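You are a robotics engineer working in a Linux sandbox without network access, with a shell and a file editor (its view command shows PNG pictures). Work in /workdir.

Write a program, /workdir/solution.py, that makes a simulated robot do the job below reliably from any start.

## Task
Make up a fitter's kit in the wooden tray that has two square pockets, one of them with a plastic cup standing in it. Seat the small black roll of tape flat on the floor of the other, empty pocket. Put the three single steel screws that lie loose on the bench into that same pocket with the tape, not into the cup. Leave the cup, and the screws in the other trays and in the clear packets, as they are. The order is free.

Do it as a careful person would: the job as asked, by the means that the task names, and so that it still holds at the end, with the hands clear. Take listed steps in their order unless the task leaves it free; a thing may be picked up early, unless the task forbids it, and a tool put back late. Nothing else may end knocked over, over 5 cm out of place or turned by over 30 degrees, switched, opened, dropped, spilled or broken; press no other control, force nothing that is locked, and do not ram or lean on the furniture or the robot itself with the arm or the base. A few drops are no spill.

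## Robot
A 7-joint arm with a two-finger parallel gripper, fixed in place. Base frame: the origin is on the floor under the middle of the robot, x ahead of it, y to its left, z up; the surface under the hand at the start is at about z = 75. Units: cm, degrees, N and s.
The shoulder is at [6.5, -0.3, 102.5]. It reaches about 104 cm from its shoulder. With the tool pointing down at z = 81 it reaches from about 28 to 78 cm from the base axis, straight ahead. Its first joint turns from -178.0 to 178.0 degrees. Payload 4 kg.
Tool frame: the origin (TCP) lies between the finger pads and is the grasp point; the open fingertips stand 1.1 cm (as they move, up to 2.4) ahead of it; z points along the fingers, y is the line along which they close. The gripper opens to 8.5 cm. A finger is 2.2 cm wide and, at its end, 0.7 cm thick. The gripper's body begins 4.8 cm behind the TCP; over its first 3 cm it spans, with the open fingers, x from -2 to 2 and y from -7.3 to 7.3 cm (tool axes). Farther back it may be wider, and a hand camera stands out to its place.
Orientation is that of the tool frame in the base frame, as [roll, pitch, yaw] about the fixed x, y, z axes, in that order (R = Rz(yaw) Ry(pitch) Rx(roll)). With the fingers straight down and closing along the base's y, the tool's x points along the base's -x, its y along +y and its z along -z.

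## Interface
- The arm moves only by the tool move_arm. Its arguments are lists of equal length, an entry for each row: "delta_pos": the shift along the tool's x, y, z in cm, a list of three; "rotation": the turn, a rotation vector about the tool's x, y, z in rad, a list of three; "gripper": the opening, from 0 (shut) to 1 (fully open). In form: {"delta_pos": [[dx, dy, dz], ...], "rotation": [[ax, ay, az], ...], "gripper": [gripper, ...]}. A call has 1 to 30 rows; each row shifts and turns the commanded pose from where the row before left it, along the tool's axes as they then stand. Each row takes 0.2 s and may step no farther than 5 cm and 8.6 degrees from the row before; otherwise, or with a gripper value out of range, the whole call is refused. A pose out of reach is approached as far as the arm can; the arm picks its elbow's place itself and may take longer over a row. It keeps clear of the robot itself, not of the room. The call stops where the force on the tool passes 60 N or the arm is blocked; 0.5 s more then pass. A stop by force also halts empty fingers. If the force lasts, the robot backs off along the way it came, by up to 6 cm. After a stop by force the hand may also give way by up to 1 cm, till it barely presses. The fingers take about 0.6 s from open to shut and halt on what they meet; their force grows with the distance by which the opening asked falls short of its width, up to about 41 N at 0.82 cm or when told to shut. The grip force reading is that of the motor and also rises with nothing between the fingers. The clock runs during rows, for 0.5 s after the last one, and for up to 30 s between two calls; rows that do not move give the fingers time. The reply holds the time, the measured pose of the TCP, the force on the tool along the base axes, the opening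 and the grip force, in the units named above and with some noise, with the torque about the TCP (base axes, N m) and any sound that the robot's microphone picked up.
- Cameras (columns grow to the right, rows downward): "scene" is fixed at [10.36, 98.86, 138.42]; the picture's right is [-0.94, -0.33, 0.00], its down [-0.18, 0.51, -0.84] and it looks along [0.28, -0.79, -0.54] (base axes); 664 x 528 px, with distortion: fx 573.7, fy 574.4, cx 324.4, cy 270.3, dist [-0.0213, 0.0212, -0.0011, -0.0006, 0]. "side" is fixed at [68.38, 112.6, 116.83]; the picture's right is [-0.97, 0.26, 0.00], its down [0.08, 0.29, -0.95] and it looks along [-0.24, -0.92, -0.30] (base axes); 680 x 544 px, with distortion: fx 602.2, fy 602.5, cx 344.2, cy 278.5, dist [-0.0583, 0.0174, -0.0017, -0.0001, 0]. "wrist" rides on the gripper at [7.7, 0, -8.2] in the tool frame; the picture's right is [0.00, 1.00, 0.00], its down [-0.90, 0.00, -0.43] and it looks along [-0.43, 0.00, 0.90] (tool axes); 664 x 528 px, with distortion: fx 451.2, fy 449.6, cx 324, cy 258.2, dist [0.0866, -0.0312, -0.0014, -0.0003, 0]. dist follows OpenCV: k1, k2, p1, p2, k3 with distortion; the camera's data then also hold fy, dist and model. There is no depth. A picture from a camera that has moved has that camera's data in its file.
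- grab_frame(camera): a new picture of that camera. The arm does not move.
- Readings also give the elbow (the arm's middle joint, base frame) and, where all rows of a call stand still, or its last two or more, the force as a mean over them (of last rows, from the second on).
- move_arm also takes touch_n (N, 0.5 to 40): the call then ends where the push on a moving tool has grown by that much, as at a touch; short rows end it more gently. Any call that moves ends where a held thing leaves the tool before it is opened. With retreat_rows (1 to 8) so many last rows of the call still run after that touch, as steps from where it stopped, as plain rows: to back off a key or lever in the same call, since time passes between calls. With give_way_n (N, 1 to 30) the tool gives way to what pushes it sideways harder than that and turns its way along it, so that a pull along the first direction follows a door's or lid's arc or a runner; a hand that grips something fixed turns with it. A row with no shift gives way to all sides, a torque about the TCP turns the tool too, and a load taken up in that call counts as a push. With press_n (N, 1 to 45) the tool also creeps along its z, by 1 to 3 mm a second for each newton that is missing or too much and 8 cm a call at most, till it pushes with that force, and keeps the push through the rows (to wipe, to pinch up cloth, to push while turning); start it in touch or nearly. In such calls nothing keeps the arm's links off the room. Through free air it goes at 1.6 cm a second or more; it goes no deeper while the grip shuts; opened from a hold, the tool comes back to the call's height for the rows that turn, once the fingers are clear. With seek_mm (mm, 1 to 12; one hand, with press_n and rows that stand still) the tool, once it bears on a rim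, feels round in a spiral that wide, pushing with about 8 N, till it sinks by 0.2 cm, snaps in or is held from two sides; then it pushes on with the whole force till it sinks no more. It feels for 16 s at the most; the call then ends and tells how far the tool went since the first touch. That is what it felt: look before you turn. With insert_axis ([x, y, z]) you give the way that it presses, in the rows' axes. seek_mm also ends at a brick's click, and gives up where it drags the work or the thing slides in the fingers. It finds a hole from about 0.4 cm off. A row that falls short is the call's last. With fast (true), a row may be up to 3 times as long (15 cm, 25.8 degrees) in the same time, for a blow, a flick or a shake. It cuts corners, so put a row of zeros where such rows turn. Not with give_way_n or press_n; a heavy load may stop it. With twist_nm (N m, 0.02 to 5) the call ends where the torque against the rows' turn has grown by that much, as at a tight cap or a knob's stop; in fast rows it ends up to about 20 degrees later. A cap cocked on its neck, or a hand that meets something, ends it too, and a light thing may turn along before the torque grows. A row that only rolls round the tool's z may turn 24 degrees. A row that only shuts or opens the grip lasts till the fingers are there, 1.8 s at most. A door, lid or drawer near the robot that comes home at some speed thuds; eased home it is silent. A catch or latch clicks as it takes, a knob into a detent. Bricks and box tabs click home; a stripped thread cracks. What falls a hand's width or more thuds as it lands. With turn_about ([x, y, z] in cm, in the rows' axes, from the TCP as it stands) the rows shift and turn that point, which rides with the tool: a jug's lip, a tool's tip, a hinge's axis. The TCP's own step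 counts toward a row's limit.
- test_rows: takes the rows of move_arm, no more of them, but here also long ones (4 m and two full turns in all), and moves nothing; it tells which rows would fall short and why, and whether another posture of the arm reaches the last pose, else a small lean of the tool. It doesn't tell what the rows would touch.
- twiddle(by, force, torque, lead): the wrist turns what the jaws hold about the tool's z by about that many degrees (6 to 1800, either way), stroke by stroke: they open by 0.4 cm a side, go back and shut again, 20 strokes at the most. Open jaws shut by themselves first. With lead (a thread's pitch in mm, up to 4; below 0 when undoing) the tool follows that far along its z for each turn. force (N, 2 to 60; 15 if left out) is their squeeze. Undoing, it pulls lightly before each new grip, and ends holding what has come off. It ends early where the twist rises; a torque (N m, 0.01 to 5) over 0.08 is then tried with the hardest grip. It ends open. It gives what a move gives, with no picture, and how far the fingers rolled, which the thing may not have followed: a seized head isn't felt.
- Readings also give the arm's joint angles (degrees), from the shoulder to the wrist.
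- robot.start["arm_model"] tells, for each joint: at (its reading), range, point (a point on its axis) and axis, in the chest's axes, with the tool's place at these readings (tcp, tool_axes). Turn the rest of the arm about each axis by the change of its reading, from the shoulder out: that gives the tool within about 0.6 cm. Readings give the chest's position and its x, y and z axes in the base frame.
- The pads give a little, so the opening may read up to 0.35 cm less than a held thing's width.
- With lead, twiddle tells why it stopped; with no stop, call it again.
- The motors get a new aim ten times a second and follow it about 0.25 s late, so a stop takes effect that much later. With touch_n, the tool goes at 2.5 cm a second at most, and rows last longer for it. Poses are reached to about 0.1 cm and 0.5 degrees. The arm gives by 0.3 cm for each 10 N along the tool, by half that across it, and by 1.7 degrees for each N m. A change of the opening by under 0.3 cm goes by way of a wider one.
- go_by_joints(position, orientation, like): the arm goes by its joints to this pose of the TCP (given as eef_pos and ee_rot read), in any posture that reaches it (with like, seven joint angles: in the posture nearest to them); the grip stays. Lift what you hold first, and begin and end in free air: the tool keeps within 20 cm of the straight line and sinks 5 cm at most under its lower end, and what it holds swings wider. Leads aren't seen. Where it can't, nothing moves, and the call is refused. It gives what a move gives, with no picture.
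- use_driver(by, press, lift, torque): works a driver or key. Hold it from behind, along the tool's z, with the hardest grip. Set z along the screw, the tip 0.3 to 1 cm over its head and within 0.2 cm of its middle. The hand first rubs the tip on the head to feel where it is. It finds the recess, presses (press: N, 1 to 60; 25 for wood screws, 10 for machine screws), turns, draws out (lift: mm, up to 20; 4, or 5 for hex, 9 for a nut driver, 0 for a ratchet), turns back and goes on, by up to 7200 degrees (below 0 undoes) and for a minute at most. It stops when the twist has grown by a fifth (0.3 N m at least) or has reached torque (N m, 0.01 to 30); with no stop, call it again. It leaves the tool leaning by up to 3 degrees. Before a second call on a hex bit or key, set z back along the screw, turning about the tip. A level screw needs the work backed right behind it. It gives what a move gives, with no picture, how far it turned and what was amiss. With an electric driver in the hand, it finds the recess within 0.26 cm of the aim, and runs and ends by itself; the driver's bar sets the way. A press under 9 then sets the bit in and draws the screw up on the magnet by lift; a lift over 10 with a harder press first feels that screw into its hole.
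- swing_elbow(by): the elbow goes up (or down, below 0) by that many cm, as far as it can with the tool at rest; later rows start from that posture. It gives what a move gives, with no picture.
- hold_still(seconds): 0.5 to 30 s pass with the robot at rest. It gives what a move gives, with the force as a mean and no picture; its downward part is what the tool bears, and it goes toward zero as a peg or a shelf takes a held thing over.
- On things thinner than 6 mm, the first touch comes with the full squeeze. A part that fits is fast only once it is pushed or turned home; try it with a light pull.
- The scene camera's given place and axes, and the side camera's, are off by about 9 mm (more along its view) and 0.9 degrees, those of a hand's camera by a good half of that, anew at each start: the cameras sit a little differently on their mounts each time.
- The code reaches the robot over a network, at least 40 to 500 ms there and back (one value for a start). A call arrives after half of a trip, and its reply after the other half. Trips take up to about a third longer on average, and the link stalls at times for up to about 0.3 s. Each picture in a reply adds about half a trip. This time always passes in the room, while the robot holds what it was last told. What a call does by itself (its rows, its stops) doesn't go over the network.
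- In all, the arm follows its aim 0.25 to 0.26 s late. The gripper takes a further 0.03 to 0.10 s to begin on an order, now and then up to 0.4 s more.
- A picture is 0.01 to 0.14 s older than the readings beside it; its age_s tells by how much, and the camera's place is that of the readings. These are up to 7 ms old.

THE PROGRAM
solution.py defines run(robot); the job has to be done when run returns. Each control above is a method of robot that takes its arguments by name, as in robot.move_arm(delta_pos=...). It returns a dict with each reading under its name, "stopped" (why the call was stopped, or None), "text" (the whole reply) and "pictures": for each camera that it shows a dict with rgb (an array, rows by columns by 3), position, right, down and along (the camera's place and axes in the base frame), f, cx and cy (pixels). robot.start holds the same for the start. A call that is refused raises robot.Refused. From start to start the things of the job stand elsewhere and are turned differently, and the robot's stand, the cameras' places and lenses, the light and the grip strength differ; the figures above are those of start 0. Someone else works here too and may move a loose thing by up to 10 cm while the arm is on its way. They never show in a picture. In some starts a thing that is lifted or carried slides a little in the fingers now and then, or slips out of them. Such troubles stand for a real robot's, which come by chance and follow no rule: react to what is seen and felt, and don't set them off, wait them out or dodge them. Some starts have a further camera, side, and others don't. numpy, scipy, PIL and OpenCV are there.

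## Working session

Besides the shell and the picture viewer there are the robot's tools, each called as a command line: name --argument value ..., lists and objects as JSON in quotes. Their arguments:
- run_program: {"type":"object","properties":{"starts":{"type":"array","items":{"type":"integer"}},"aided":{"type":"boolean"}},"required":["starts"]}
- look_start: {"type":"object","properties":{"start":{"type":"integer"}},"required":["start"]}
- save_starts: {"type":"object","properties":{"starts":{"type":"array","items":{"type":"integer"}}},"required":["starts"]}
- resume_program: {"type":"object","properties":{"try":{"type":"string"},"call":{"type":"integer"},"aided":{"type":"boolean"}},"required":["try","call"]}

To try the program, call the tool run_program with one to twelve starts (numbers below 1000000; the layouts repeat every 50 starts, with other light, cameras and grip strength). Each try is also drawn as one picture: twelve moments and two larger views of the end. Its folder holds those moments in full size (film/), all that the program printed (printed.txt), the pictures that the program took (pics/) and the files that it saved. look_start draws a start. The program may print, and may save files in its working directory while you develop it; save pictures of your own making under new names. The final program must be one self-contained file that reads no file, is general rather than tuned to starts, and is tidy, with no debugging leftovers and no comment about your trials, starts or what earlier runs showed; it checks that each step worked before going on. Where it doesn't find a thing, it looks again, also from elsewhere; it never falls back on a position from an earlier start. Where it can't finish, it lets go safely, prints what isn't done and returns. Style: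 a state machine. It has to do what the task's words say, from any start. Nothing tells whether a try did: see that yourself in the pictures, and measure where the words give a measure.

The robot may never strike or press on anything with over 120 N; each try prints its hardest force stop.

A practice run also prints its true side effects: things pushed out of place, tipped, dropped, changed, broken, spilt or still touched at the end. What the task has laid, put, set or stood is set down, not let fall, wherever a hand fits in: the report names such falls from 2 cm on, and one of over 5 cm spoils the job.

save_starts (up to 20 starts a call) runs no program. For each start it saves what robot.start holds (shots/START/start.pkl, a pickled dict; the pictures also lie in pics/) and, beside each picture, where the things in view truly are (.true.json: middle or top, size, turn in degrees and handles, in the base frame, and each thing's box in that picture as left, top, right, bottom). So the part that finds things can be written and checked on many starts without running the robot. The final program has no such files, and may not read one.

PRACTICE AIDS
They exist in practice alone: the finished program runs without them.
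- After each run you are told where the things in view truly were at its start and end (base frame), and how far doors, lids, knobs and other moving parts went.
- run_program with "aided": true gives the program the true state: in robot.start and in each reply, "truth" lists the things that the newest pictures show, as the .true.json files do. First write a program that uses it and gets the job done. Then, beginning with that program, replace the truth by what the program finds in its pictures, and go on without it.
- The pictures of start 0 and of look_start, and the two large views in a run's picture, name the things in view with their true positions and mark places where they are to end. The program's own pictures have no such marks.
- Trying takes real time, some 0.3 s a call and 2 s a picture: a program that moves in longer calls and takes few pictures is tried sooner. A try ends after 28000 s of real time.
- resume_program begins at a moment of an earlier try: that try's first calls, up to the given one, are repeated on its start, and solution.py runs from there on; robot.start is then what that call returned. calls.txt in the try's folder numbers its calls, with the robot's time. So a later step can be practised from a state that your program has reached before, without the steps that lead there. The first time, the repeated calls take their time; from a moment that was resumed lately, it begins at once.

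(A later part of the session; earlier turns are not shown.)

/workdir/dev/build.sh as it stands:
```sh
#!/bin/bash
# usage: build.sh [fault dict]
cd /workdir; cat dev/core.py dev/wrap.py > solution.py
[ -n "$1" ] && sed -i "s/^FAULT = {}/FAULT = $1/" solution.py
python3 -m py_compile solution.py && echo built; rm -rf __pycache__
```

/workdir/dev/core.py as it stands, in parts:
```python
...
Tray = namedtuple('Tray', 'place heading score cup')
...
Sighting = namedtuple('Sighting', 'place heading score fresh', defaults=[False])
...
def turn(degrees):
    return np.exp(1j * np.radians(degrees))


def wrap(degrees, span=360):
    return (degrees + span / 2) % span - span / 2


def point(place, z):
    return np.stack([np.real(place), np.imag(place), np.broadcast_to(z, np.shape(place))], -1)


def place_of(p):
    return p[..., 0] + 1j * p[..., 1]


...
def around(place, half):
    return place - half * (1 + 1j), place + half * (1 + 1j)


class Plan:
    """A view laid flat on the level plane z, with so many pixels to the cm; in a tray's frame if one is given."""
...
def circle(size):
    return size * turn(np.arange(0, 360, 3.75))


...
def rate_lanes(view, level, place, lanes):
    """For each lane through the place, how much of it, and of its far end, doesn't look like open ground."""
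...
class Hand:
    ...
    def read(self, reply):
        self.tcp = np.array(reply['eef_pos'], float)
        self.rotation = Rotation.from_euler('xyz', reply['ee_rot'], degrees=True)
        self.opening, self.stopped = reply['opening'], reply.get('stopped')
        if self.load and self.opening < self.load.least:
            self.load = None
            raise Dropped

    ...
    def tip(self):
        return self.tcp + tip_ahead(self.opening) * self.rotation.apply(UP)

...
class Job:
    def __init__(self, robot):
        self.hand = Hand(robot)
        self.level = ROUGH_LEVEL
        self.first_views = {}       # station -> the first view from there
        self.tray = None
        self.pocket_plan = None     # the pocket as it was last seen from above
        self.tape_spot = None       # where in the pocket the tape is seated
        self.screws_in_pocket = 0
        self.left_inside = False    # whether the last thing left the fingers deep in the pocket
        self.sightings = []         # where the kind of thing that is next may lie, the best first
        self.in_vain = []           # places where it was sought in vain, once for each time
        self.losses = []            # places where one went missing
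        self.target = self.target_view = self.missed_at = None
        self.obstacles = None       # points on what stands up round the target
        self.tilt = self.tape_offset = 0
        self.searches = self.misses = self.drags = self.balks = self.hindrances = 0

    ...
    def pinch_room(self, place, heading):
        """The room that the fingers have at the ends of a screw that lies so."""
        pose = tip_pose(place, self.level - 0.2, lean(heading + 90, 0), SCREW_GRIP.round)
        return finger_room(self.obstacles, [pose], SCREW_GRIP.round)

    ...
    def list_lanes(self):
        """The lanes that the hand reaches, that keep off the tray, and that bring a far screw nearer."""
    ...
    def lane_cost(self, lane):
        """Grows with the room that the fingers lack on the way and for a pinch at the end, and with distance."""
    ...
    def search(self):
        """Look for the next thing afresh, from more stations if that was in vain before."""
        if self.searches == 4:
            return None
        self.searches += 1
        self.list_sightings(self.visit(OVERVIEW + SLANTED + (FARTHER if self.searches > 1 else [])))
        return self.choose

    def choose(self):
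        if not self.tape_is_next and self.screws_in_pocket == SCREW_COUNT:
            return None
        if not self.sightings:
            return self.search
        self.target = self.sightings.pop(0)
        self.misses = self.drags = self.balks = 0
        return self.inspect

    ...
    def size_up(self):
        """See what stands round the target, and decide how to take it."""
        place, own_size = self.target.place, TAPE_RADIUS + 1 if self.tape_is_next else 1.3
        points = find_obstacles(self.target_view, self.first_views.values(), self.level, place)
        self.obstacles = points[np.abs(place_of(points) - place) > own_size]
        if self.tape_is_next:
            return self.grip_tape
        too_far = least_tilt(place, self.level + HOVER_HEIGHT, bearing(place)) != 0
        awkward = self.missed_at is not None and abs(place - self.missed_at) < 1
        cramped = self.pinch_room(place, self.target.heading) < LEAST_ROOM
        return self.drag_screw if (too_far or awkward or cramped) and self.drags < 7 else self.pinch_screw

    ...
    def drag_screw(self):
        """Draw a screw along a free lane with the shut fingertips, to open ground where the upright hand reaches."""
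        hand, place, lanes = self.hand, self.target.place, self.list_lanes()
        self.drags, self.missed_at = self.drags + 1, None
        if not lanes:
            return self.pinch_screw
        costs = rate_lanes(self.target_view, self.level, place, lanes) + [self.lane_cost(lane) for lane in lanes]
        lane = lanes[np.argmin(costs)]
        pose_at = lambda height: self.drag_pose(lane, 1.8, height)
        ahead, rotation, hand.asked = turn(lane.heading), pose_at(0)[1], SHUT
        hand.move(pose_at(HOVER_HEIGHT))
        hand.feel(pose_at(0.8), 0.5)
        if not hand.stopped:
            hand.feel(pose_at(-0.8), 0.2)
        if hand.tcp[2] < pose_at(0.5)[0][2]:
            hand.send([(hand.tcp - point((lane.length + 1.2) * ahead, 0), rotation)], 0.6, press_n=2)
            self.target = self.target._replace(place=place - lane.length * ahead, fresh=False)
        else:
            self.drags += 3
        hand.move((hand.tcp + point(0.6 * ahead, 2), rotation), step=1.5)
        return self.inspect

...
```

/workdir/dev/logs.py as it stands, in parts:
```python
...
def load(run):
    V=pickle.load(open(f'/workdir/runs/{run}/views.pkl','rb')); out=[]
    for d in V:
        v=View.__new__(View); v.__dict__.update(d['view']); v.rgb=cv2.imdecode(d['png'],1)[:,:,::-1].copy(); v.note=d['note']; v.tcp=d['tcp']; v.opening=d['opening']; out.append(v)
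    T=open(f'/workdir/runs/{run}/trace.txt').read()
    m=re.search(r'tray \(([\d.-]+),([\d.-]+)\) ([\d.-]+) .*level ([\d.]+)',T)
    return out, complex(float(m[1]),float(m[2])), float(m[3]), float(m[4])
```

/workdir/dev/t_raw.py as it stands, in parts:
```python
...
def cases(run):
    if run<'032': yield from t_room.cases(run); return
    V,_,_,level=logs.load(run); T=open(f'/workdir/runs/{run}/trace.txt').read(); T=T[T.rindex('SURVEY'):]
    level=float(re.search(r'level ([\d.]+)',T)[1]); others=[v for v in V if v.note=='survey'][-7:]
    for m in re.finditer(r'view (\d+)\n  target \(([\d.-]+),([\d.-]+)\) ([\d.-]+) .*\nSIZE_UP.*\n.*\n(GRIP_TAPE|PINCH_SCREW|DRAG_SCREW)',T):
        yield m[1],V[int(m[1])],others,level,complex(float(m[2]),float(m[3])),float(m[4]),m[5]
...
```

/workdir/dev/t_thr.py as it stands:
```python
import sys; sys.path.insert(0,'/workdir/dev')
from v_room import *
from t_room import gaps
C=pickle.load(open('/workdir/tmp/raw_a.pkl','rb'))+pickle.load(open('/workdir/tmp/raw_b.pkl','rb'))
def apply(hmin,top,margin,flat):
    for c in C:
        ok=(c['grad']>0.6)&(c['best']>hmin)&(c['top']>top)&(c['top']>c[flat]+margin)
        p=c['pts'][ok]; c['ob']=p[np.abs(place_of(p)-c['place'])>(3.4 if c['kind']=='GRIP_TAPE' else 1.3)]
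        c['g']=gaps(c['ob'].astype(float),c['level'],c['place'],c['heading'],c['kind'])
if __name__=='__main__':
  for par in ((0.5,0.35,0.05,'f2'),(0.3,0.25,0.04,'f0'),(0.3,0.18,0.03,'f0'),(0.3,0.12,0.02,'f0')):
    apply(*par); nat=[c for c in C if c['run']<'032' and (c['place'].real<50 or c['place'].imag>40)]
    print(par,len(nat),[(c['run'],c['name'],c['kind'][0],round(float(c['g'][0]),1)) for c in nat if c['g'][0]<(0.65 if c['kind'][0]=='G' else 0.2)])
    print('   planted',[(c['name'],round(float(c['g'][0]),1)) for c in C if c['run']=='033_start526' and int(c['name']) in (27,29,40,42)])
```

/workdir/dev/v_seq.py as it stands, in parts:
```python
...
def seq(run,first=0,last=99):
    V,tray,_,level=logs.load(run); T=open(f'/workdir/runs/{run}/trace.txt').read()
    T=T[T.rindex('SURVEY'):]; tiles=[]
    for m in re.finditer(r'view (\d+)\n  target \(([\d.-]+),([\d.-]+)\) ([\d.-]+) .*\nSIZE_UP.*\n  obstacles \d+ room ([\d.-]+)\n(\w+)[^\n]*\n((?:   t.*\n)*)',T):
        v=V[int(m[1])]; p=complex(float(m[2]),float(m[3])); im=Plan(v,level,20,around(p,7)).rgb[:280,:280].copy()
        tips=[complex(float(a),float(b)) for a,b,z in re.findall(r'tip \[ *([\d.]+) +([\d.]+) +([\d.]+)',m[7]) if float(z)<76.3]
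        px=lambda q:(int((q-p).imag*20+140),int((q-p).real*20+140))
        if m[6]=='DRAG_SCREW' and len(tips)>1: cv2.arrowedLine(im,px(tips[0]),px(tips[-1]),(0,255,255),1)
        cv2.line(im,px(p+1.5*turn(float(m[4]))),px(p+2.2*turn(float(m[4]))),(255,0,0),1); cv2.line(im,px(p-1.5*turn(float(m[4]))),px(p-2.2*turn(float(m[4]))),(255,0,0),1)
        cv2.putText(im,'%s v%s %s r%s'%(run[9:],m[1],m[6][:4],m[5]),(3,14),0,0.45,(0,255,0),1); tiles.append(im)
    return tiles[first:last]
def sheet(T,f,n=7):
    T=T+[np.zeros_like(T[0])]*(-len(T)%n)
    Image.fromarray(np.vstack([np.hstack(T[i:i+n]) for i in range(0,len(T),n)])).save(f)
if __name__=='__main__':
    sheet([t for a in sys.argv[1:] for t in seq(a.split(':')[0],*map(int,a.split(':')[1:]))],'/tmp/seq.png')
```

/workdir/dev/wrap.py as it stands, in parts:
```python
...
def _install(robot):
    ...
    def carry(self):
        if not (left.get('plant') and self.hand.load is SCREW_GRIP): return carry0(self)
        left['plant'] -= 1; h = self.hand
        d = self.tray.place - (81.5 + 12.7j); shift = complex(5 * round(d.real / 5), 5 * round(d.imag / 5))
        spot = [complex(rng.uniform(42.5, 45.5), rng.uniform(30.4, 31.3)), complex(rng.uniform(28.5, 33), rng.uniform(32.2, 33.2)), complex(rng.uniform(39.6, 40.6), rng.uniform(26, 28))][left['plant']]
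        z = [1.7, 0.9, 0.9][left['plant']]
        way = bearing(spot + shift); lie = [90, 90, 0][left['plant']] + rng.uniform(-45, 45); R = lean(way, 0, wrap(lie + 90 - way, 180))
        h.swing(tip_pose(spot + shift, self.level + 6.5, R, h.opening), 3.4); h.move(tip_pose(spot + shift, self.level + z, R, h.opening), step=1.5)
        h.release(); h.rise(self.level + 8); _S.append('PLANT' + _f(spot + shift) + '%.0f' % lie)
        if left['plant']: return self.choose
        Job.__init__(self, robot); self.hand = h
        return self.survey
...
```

View /tmp/seq.png

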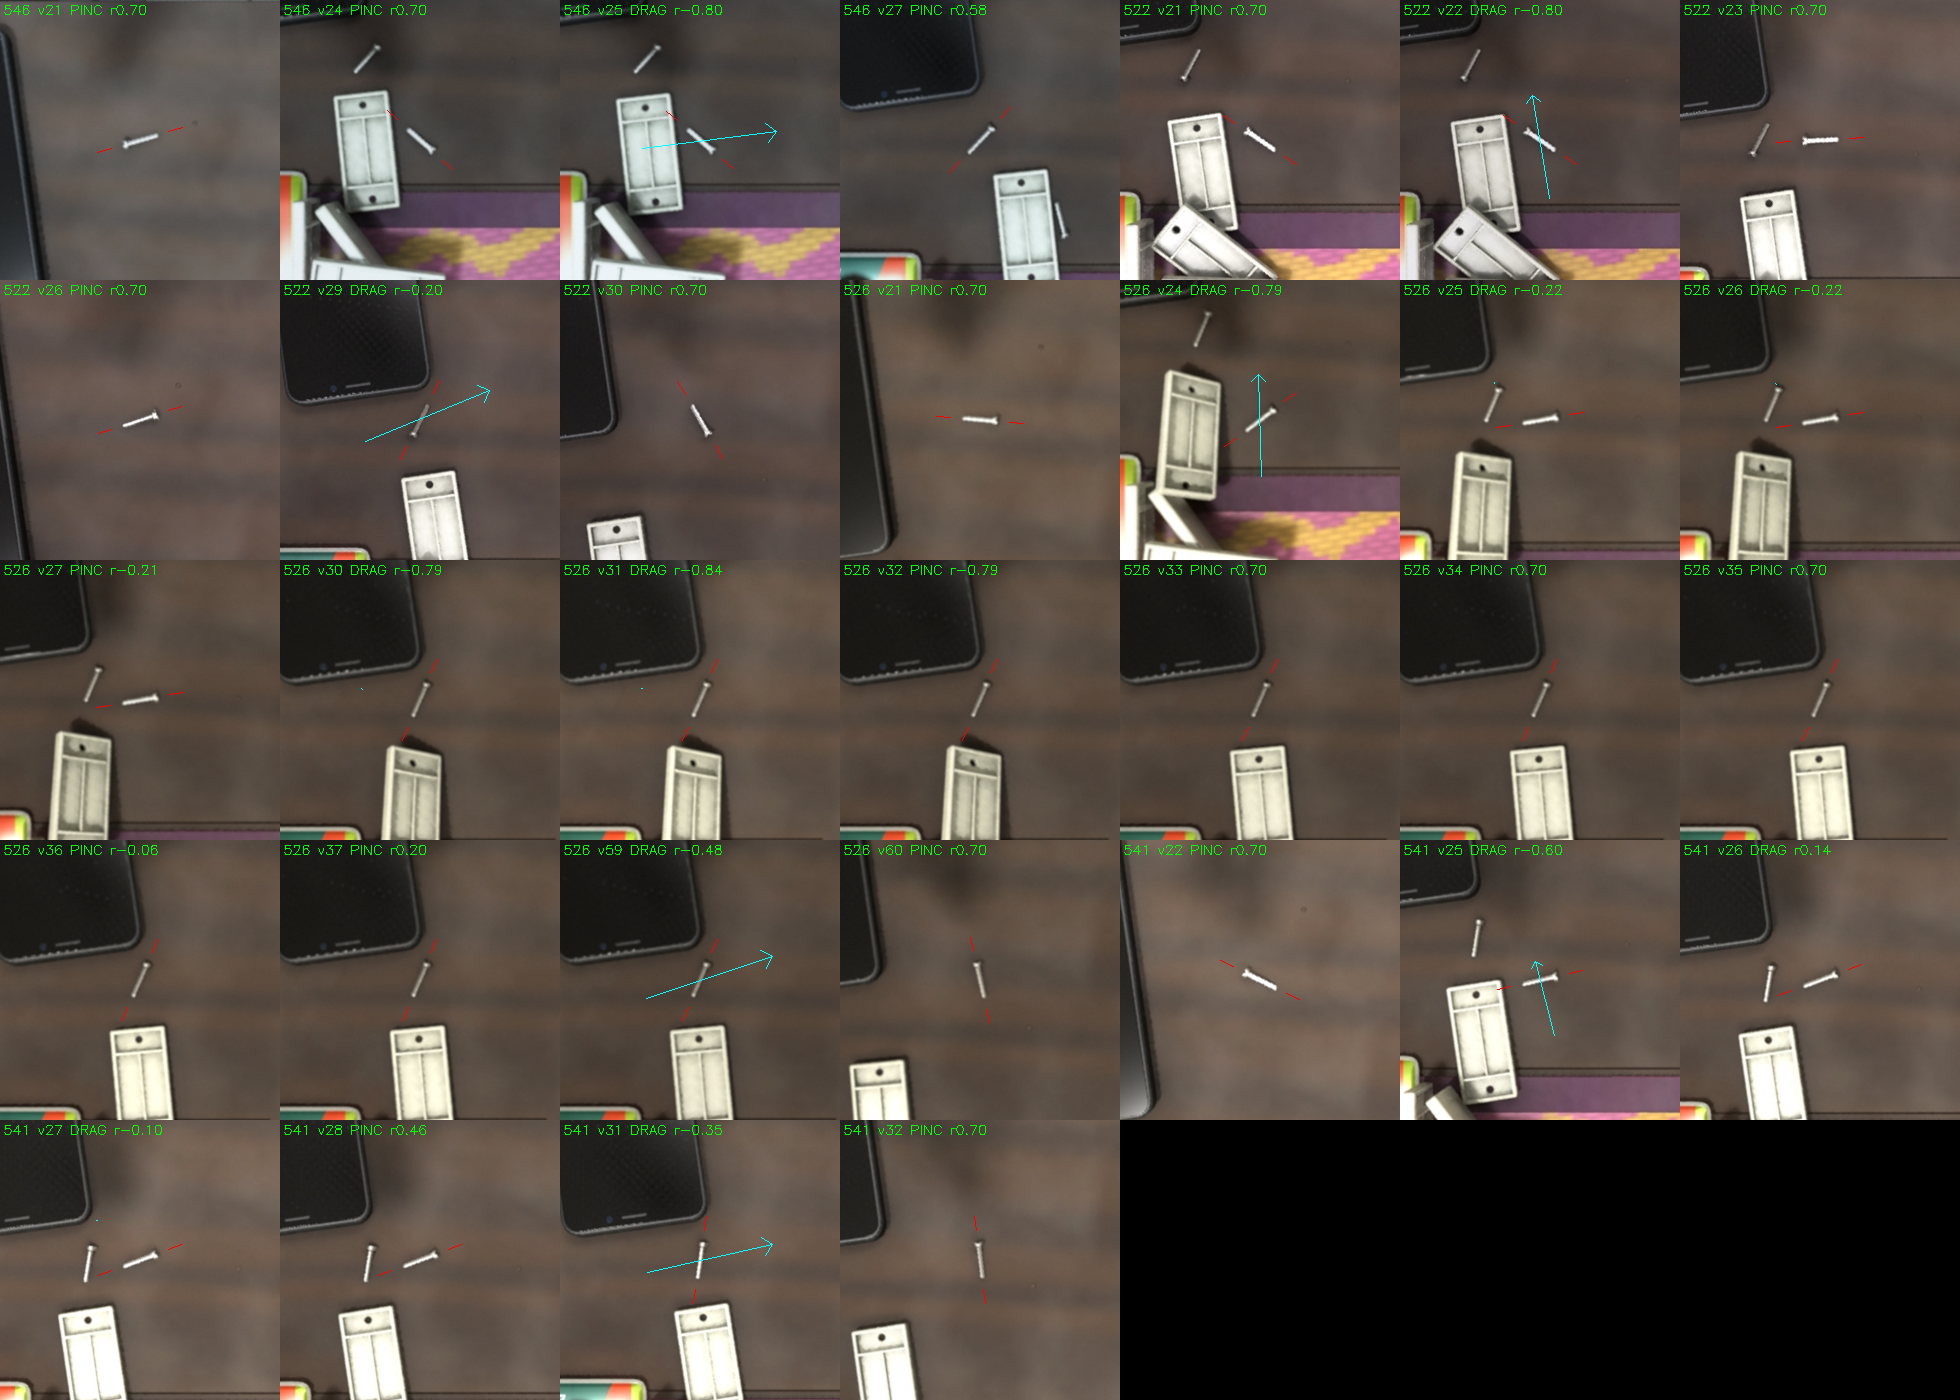

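```bash
cd /workdir; cat dev/logs.py dev/plain.py; grep -n "SURVEY\|view \|PLANT" runs/034_start546/trace.txt | head -40; awk '/view 24/,/view 26/' runs/034_start546/trace.txt | cut -c1-170
```

```text
import pickle, sys, cv2, numpy as np, re
sys.path.insert(0,'/workdir/dev')
from core import *
def load(run):
    V=pickle.load(open(f'/workdir/runs/{run}/views.pkl','rb')); out=[]
    for d in V:
        v=View.__new__(View); v.__dict__.update(d['view']); v.rgb=cv2.imdecode(d['png'],1)[:,:,::-1].copy(); v.note=d['note']; v.tcp=d['tcp']; v.opening=d['opening']; out.append(v)
    T=open(f'/workdir/runs/{run}/trace.txt').read()
    m=re.search(r'tray \(([\d.-]+),([\d.-]+)\) ([\d.-]+) .*level ([\d.]+)',T)
    return out, complex(float(m[1]),float(m[2])), float(m[3]), float(m[4])
import sys, json, glob, pickle, os
sys.path.insert(0,'/workdir/dev')
from core import *
from PIL import Image
def load_plain(run):
    """Views of a run of the plain program, rebuilt from its pictures."""
    fs=sorted(glob.glob(f'/workdir/runs/{run}/pics/*_wrist.png'))[1:]
    mount=np.zeros(6); V=[]
    A=np.array([[0,1,0],[-0.903,0,-0.43],[-0.43,0,0.903]]).T
    for f in fs:
        p=json.load(open(f[:-4]+'.json')); p['rgb']=np.array(Image.open(f).convert('RGB'))
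        C=np.array([p[k] for k in ('right','down','along')]).T
        R=Rotation.from_matrix(C@A.T); tcp=np.array(p['position'])-R.apply([7.7,0,-8.2])
        v=View(p,tcp,R,8.5,mount); v.name=os.path.basename(f)[:3]; v.tcp=tcp; v.rot=R; V.append(v)
    c=f'/workdir/tmp/cal_{run}.pkl'
    if os.path.exists(c): level,m=pickle.load(open(c,'rb')); mount[:]=m
    else:
        level,n=calibrate(V[:7],mount); pickle.dump((level,mount.copy()),open(c,'wb'))
    return V,level
1:SURVEY misses 0 drags 0 balks 0 searches 0 in 0
3:   view 0
5:   view 1
7:   view 2
9:   view 3
11:   view 4
13:   view 5
15:   view 6
22:   view 7
37:   view 8
47:   view 9
54:   view 10
74:   view 11
94:   view 12
109:SURVEY misses 0 drags 0 balks 0 searches 0 in 0
112:   view 13
114:   view 14
116:   view 15
118:   view 16
120:   view 17
122:   view 18
124:   view 19
133:   view 20
140:   view 21
156:   view 22
166:   view 23
173:   view 24
189:   view 25
202:   view 26
206:   view 27
224:   view 28
234:   view 29
242:   view 30
244:   view 31
246:   view 32
248:   view 33
250:   view 34
252:   view 35
254:   view 36
260:   view 37
   view 24
  target (44.77,30.31) 48 s0.45 
SIZE_UP misses 0 drags 0 balks 0 searches 0 in 1
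  obstacles 2439 room 0.70
PINCH_SCREW misses 0 drags 0 balks 0 searches 0 in 1
   t278 tip [44.74 30.4  81.84] err 0.18 F [0.1, 0.3, 0.1] open 2.87/0N j [ 66  44  47  95 -37  57 -48]  
   t281 tip [44.74 30.39 75.83] err 0.18 F [0.4, -0.8, 0.7] open 2.87/0N j [ 63  49  42  97 -41  50 -45] {'touch_n': 2.5} 
   t282 tip [44.78 30.35 75.63] err 1.24 F [0.1, -1.5, 0.1] open 2.87/0N j [ 63  50  42  97 -41  50 -45] {'touch_n': 2.5} stopped in row 4: the force on the tool changed 
   t284 tip [44.78 30.34 75.63] err 0.05 F [-0.2, 0.7, 1.8] open 2.12/1N j [ 63  50  42  97 -41  50 -45]  
   t285 tip [44.77 30.34 75.63] err 0.40 F [-0.2, -0.2, 0.7] open 2.12/0N j [ 63  50  42  97 -41  50 -45] {'touch_n': 2.5} stopped in row 3: the force on the tool changed
   t286 tip [44.77 30.35 75.66] err 0.04 F [0.2, -0.6, 1.1] open 1.61/0N j [ 63  49  42  97 -41  50 -45]  
   t288 tip [44.8  30.33 75.68] err 0.06 F [0.0, 0.7, -0.5] open 2.93/0N j [ 63  49  42  97 -41  50 -45]  
   t289 tip [44.69 30.29 81.63] err 0.11 F [0.6, -0.5, 0.9] open 2.93/0N j [ 65  43  45  96 -36  56 -49]  
INSPECT misses 1 drags 0 balks 0 searches 0 in 1
   t290 tip [44.67 30.36 85.42] err 0.10 F [-0.3, -1.0, -0.4] open 2.89/0N j [ 66  40  47  93 -33  61 -51]  
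   t293 tip [43.24 29.05 87.13] err 0.15 F [0.2, -0.6, -0.4] open 8.51/0N j [ 52  23  19 118 -22  22  22]  
   view 25
  target (44.77,30.29) 49 s0.47 
SIZE_UP misses 1 drags 0 balks 0 searches 0 in 1
  obstacles 2271 room -0.80
DRAG_SCREW misses 1 drags 0 balks 0 searches 0 in 1
   t298 tip [45.07 27.4  81.6 ] err 0.14 F [0.8, 0.0, -0.9] open 0.02/16N j [39 36  6 97 -5 47 67]  
   t302 tip [45.19 27.4  76.04] err 0.05 F [1.0, 0.1, -0.6] open 0.02/16N j [39 42  6 99 -6 39 69] {'touch_n': 2.5} 
   t303 tip [45.28 27.43 75.68] err 1.29 F [-1.0, -0.1, 0.0] open 0.02/15N j [39 42  6 99 -6 39 69] {'touch_n': 2.5} stopped in row 4: the force on the tool changed by
   t306 tip [44.33 34.1  75.49] err 0.19 F [-0.2, 0.4, 0.0] open 0.02/15N j [45 45  6 92 -6 43 62] {'press_n': 2} 
   t307 tip [44.39 33.35 77.56] err 0.17 F [0.4, -0.8, 0.1] open 0.02/14N j [45 43  6 92 -6 45 62]  
INSPECT misses 1 drags 1 balks 0 searches 0 in 1
   t308 tip [44.52 33.41 85.31] err 0.23 F [-0.4, 0.1, -0.4] open 0.02/15N j [45 36  6 88 -4 56 61]  
   t311 tip [42.49 34.38 87.14] err 0.16 F [0.6, 0.5, -0.3] open 8.48/0N j [ 56  26  18 113 -21  24  19]  
   view 26
```

```bash
cd /workdir; cat > dev/v_plant.py <<'EOF'
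import sys,re; sys.path.insert(0,'/workdir/dev')
from plain import *
import logs
rows=[]
for run in sys.argv[1:]:
    V,tray,_,level=logs.load(run); T=open(f'/workdir/runs/{run}/trace.txt').read()
    second=int(re.search(r'view (\d+)',T[T.rindex('SURVEY'):])[1])
    d=tray.place-(81.5+12.7j); shift=complex(5*round(d.real/5),5*round(d.imag/5))
    t=[]
    for k in (2,second+2):
        im=Plan(V[k],level,14,around(45+26j+shift,10)).rgb[:280,:280].copy(); cv2.putText(im,'%s v%d'%(run[9:],k),(3,14),0,0.5,(0,255,0),1); t.append(im)
    rows.append(np.vstack(t))
Image.fromarray(np.hstack(rows)).save('/tmp/plant.png')
EOF
python3 dev/v_plant.py 034_start546 034_start522 034_start526 034_start541 034_start520 034_start539
```

```text
Traceback (most recent call last):
  File "/workdir/dev/v_plant.py", line 8, in <module>
    d=tray.place-(81.5+12.7j); shift=complex(5*round(d.real/5),5*round(d.imag/5))
      ^^^^^^^^^^
AttributeError: 'complex' object has no attribute 'place'
```

View /tmp/plant.png

```text
The path /tmp/plant.png does not exist. Please provide a valid path.
```

```bash
cd /workdir; sed -i 's/d=tray.place-/d=tray-/' dev/v_plant.py; python3 dev/v_plant.py 034_start546 034_start522 034_start526 034_start541 034_start520 034_start539
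```

```text
(no output)
```

View /tmp/plant.png

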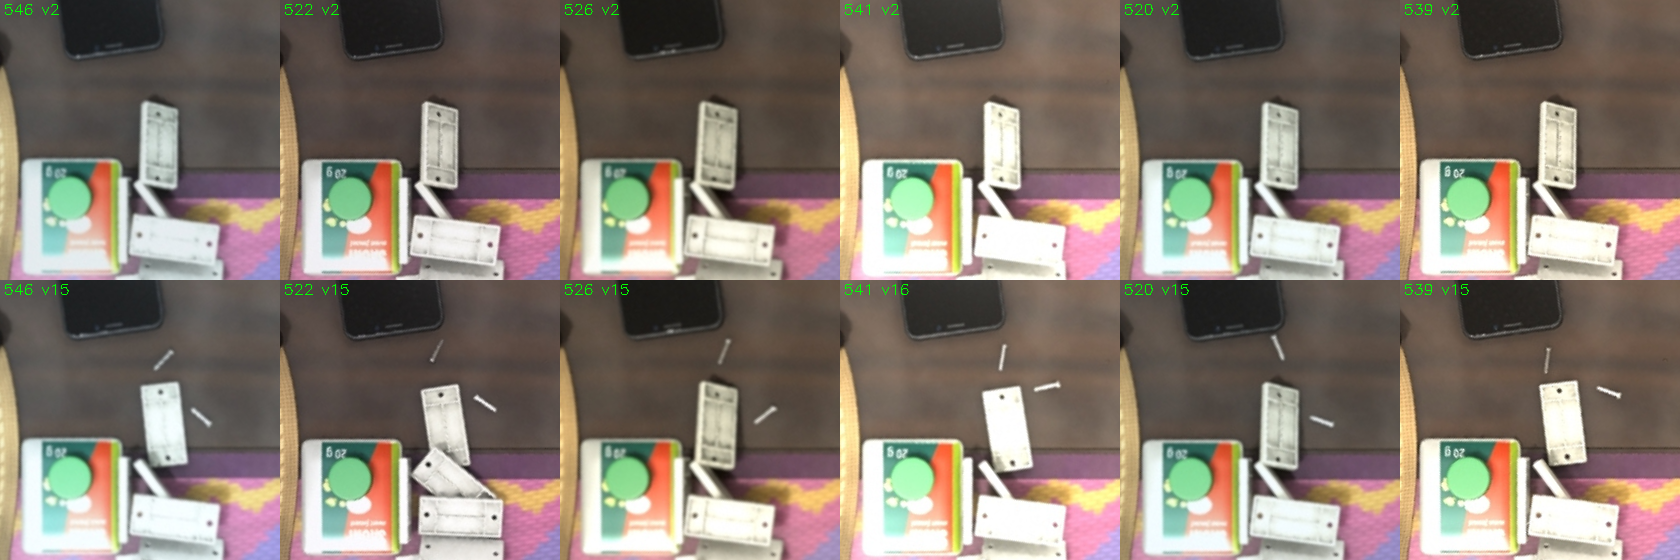

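```bash
cd /workdir; cat dev/t_lanes.py; cat > dev/v_obs.py <<'EOF'
import sys,re; sys.path.insert(0,'/workdir/dev')
from plain import *
import logs, core
from v_seq import sheet
class R: start=dict(eef_pos=[0,0,0],ee_rot=[180,0,180],opening=8)
def tile(run,k,bump=None):
    V,tray,head,level=logs.load(run); T=open(f'/workdir/runs/{run}/trace.txt').read()
    T=T[T.rindex('SURVEY'):]; first=int(re.search(r'view (\d+)',T)[1]); level=float(re.search(r'level ([\d.]+)',T)[1])
    m=re.search(r'view %d\n  target \(([\d.-]+),([\d.-]+)\) ([\d.-]+)'%k,T)
    j=Job(R); j.level=level; j.tray=Tray(tray,head,1,1); j.tape_spot=0j; j.first_views=dict(enumerate(V[first:first+7])); j.target_view=V[k]
    p=complex(float(m[1]),float(m[2])); j.target=Sighting(p,float(m[3]),1)
    j.size_up(); lanes=j.list_lanes()
    a=rate_lanes(V[k],level,p,lanes); b=np.array([j.lane_cost(l) for l in lanes]); i=np.argmin(a+b); l=lanes[i]
    im=Plan(V[k],level,20,around(p,7)).rgb[:280,:280].copy(); px=lambda q:(int((q-p).imag*20+140),int((q-p).real*20+140))
    for o in j.obstacles: cv2.circle(im,px(place_of(o)),1,(255,0,0) if o[2]-level>1.2 else (0,160,255),-1)
    cv2.arrowedLine(im,px(p+2.9*turn(l.heading)),px(p-(l.length-1.7)*turn(l.heading)),(0,255,255),1)
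    cv2.putText(im,'%s v%d r%.2f c%.2f+%.2f'%(run[9:],k,j.pinch_room(p,j.target.heading),a[i],b[i]),(3,14),0,0.45,(0,255,0),1)
    return im
if __name__=='__main__':
    sheet([tile('034_start'+a.split(':')[0],int(k)) for a in sys.argv[1:] for k in a.split(':')[1:]],'/tmp/seq.png',5)
EOF
python3 dev/v_obs.py 546:24:25 522:21:22:29 526:24:25:30:59 541:25:26:27:31
```

```text
import sys,re; sys.path.insert(0,'/workdir/dev')
from t_thr import *
import logs, time
for c in C:
    ok=(c['grad']>0.6)&(c['best']>0.3)&(c['top']>0.14+0.06*c['best'])&(c['top']>c['f0']+0.03)
    p=c['pts'][ok]; c['ob']=p[np.abs(place_of(p)-c['place'])>(3.4 if c['kind']=='GRIP_TAPE' else 1.3)].astype(float)
    c['g']=gaps(c['ob'],c['level'],c['place'],c['heading'],c['kind'])
nat=[c for c in C if c['run']<'032' and (c['place'].real<50 or c['place'].imag>40)]
print([(c['run'],c['name'],c['kind'][0],round(float(c['g'][0]),1)) for c in nat if c['g'][0]<(0.69 if c['kind'][0]=='G' else 0.3)])
want=[('028_start27','115'),('031_start48','086')]+[('032_start198',str(n)) for n in range(22,26)]+[('033_start520',n) for n in ('21','28','30')]+[('033_start526',n) for n in ('26','27')]+[('033_start534','28')]
far=[c for c in C if c['kind']=='DRAG_SCREW' and c['place'].imag>50][::6][:8]
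T=[]
for c in [c for w in want for c in C if (c['run'],c['name'])==w]+far:
    if c['run'][:3] in ('028','029','031'): v=[x for x in load_plain(c['run'])[0] if x.name==c['name']][0]
    else: v=logs.load(c['run'])[0][int(c['name'])]
    J=Job.__new__(Job); J.level=c['level']; J.obstacles=c['ob']; J.target=Sighting(c['place'],c['heading'],1); J.tray=Tray(81.5+12.7j,11,1,1)
    t=time.process_time(); L=J.list_lanes(); r=rate_lanes(v,J.level,c['place'],L); k=np.array([J.lane_cost(l) for l in L]); i=np.argmin(r+k); l=L[i]; t=time.process_time()-t
    c['g']=[c['g'][0],r[i],k[i],t]; im=tile(c); px=lambda q:(int(q.imag*16+160),int(q.real*16+160))
    cv2.arrowedLine(im,px(2.9*turn(l.heading)),px(-l.length*turn(l.heading)),(255,255,255),1); T.append(im)
T+=[np.zeros_like(T[0])]*(-len(T)%6)
Image.fromarray(np.vstack([np.hstack(T[i:i+6]) for i in range(0,len(T),6)])).save('/tmp/room.png')
```

View /tmp/seq.png

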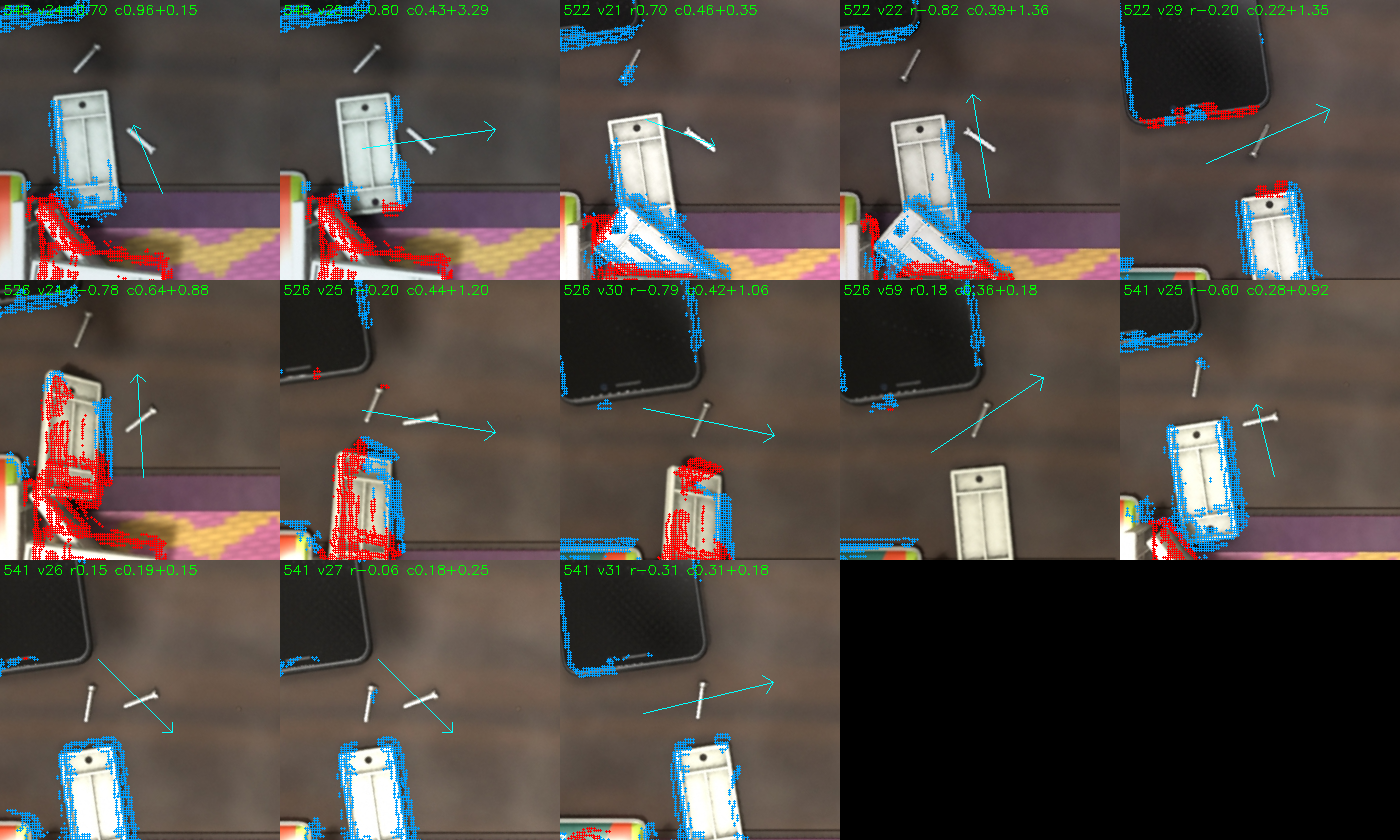

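```bash
cd /workdir; cp dev/core.py dev/core_v2.py; python3 - <<'EOF'
p='dev/core.py'; s=open(p).read()
def rep(a,b):
    global s
    assert s.count(a)==1,a
    s=s.replace(a,b)
rep("""        self.obstacles = None       # points on what stands up round the target
""","""        self.obstacles = None       # points on what stands up round the target
        self.bumps = []             # points on what the fingertips have come down on there
""")
rep("""        self.target = self.sightings.pop(0)
""","""        self.target, self.bumps = self.sightings.pop(0), []
""")
rep("""        self.obstacles = points[np.abs(place_of(points) - place) > own_size]
""","""        self.obstacles = np.vstack([points[np.abs(place_of(points) - place) > own_size], *self.bumps])
""")
rep("""        else:
            self.drags += 3
""","""        else:
            self.bumps.append(point(place_of(hand.tip) + circle(0.7), hand.tip[2]))
""")
open(p,'w').write(s)
p='dev/wrap.py'; s=open(p).read()
rep("z = [1.7, 0.9, 0.9]","z = [2.9, 0.9, 2.6]")
open(p,'w').write(s)
EOF
diff dev/core_v2.py dev/core.py; bash dev/build.sh "dict(plant=2)"
```

```text
581a582
>         self.bumps = []             # points on what the fingertips have come down on there
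765c766
<         self.target = self.sightings.pop(0)
---
>         self.target, self.bumps = self.sightings.pop(0), []
798c799
<         self.obstacles = points[np.abs(place_of(points) - place) > own_size]
---
>         self.obstacles = np.vstack([points[np.abs(place_of(points) - place) > own_size], *self.bumps])
879c880
<             self.drags += 3
---
>             self.bumps.append(point(place_of(hand.tip) + circle(0.7), hand.tip[2]))
built
```

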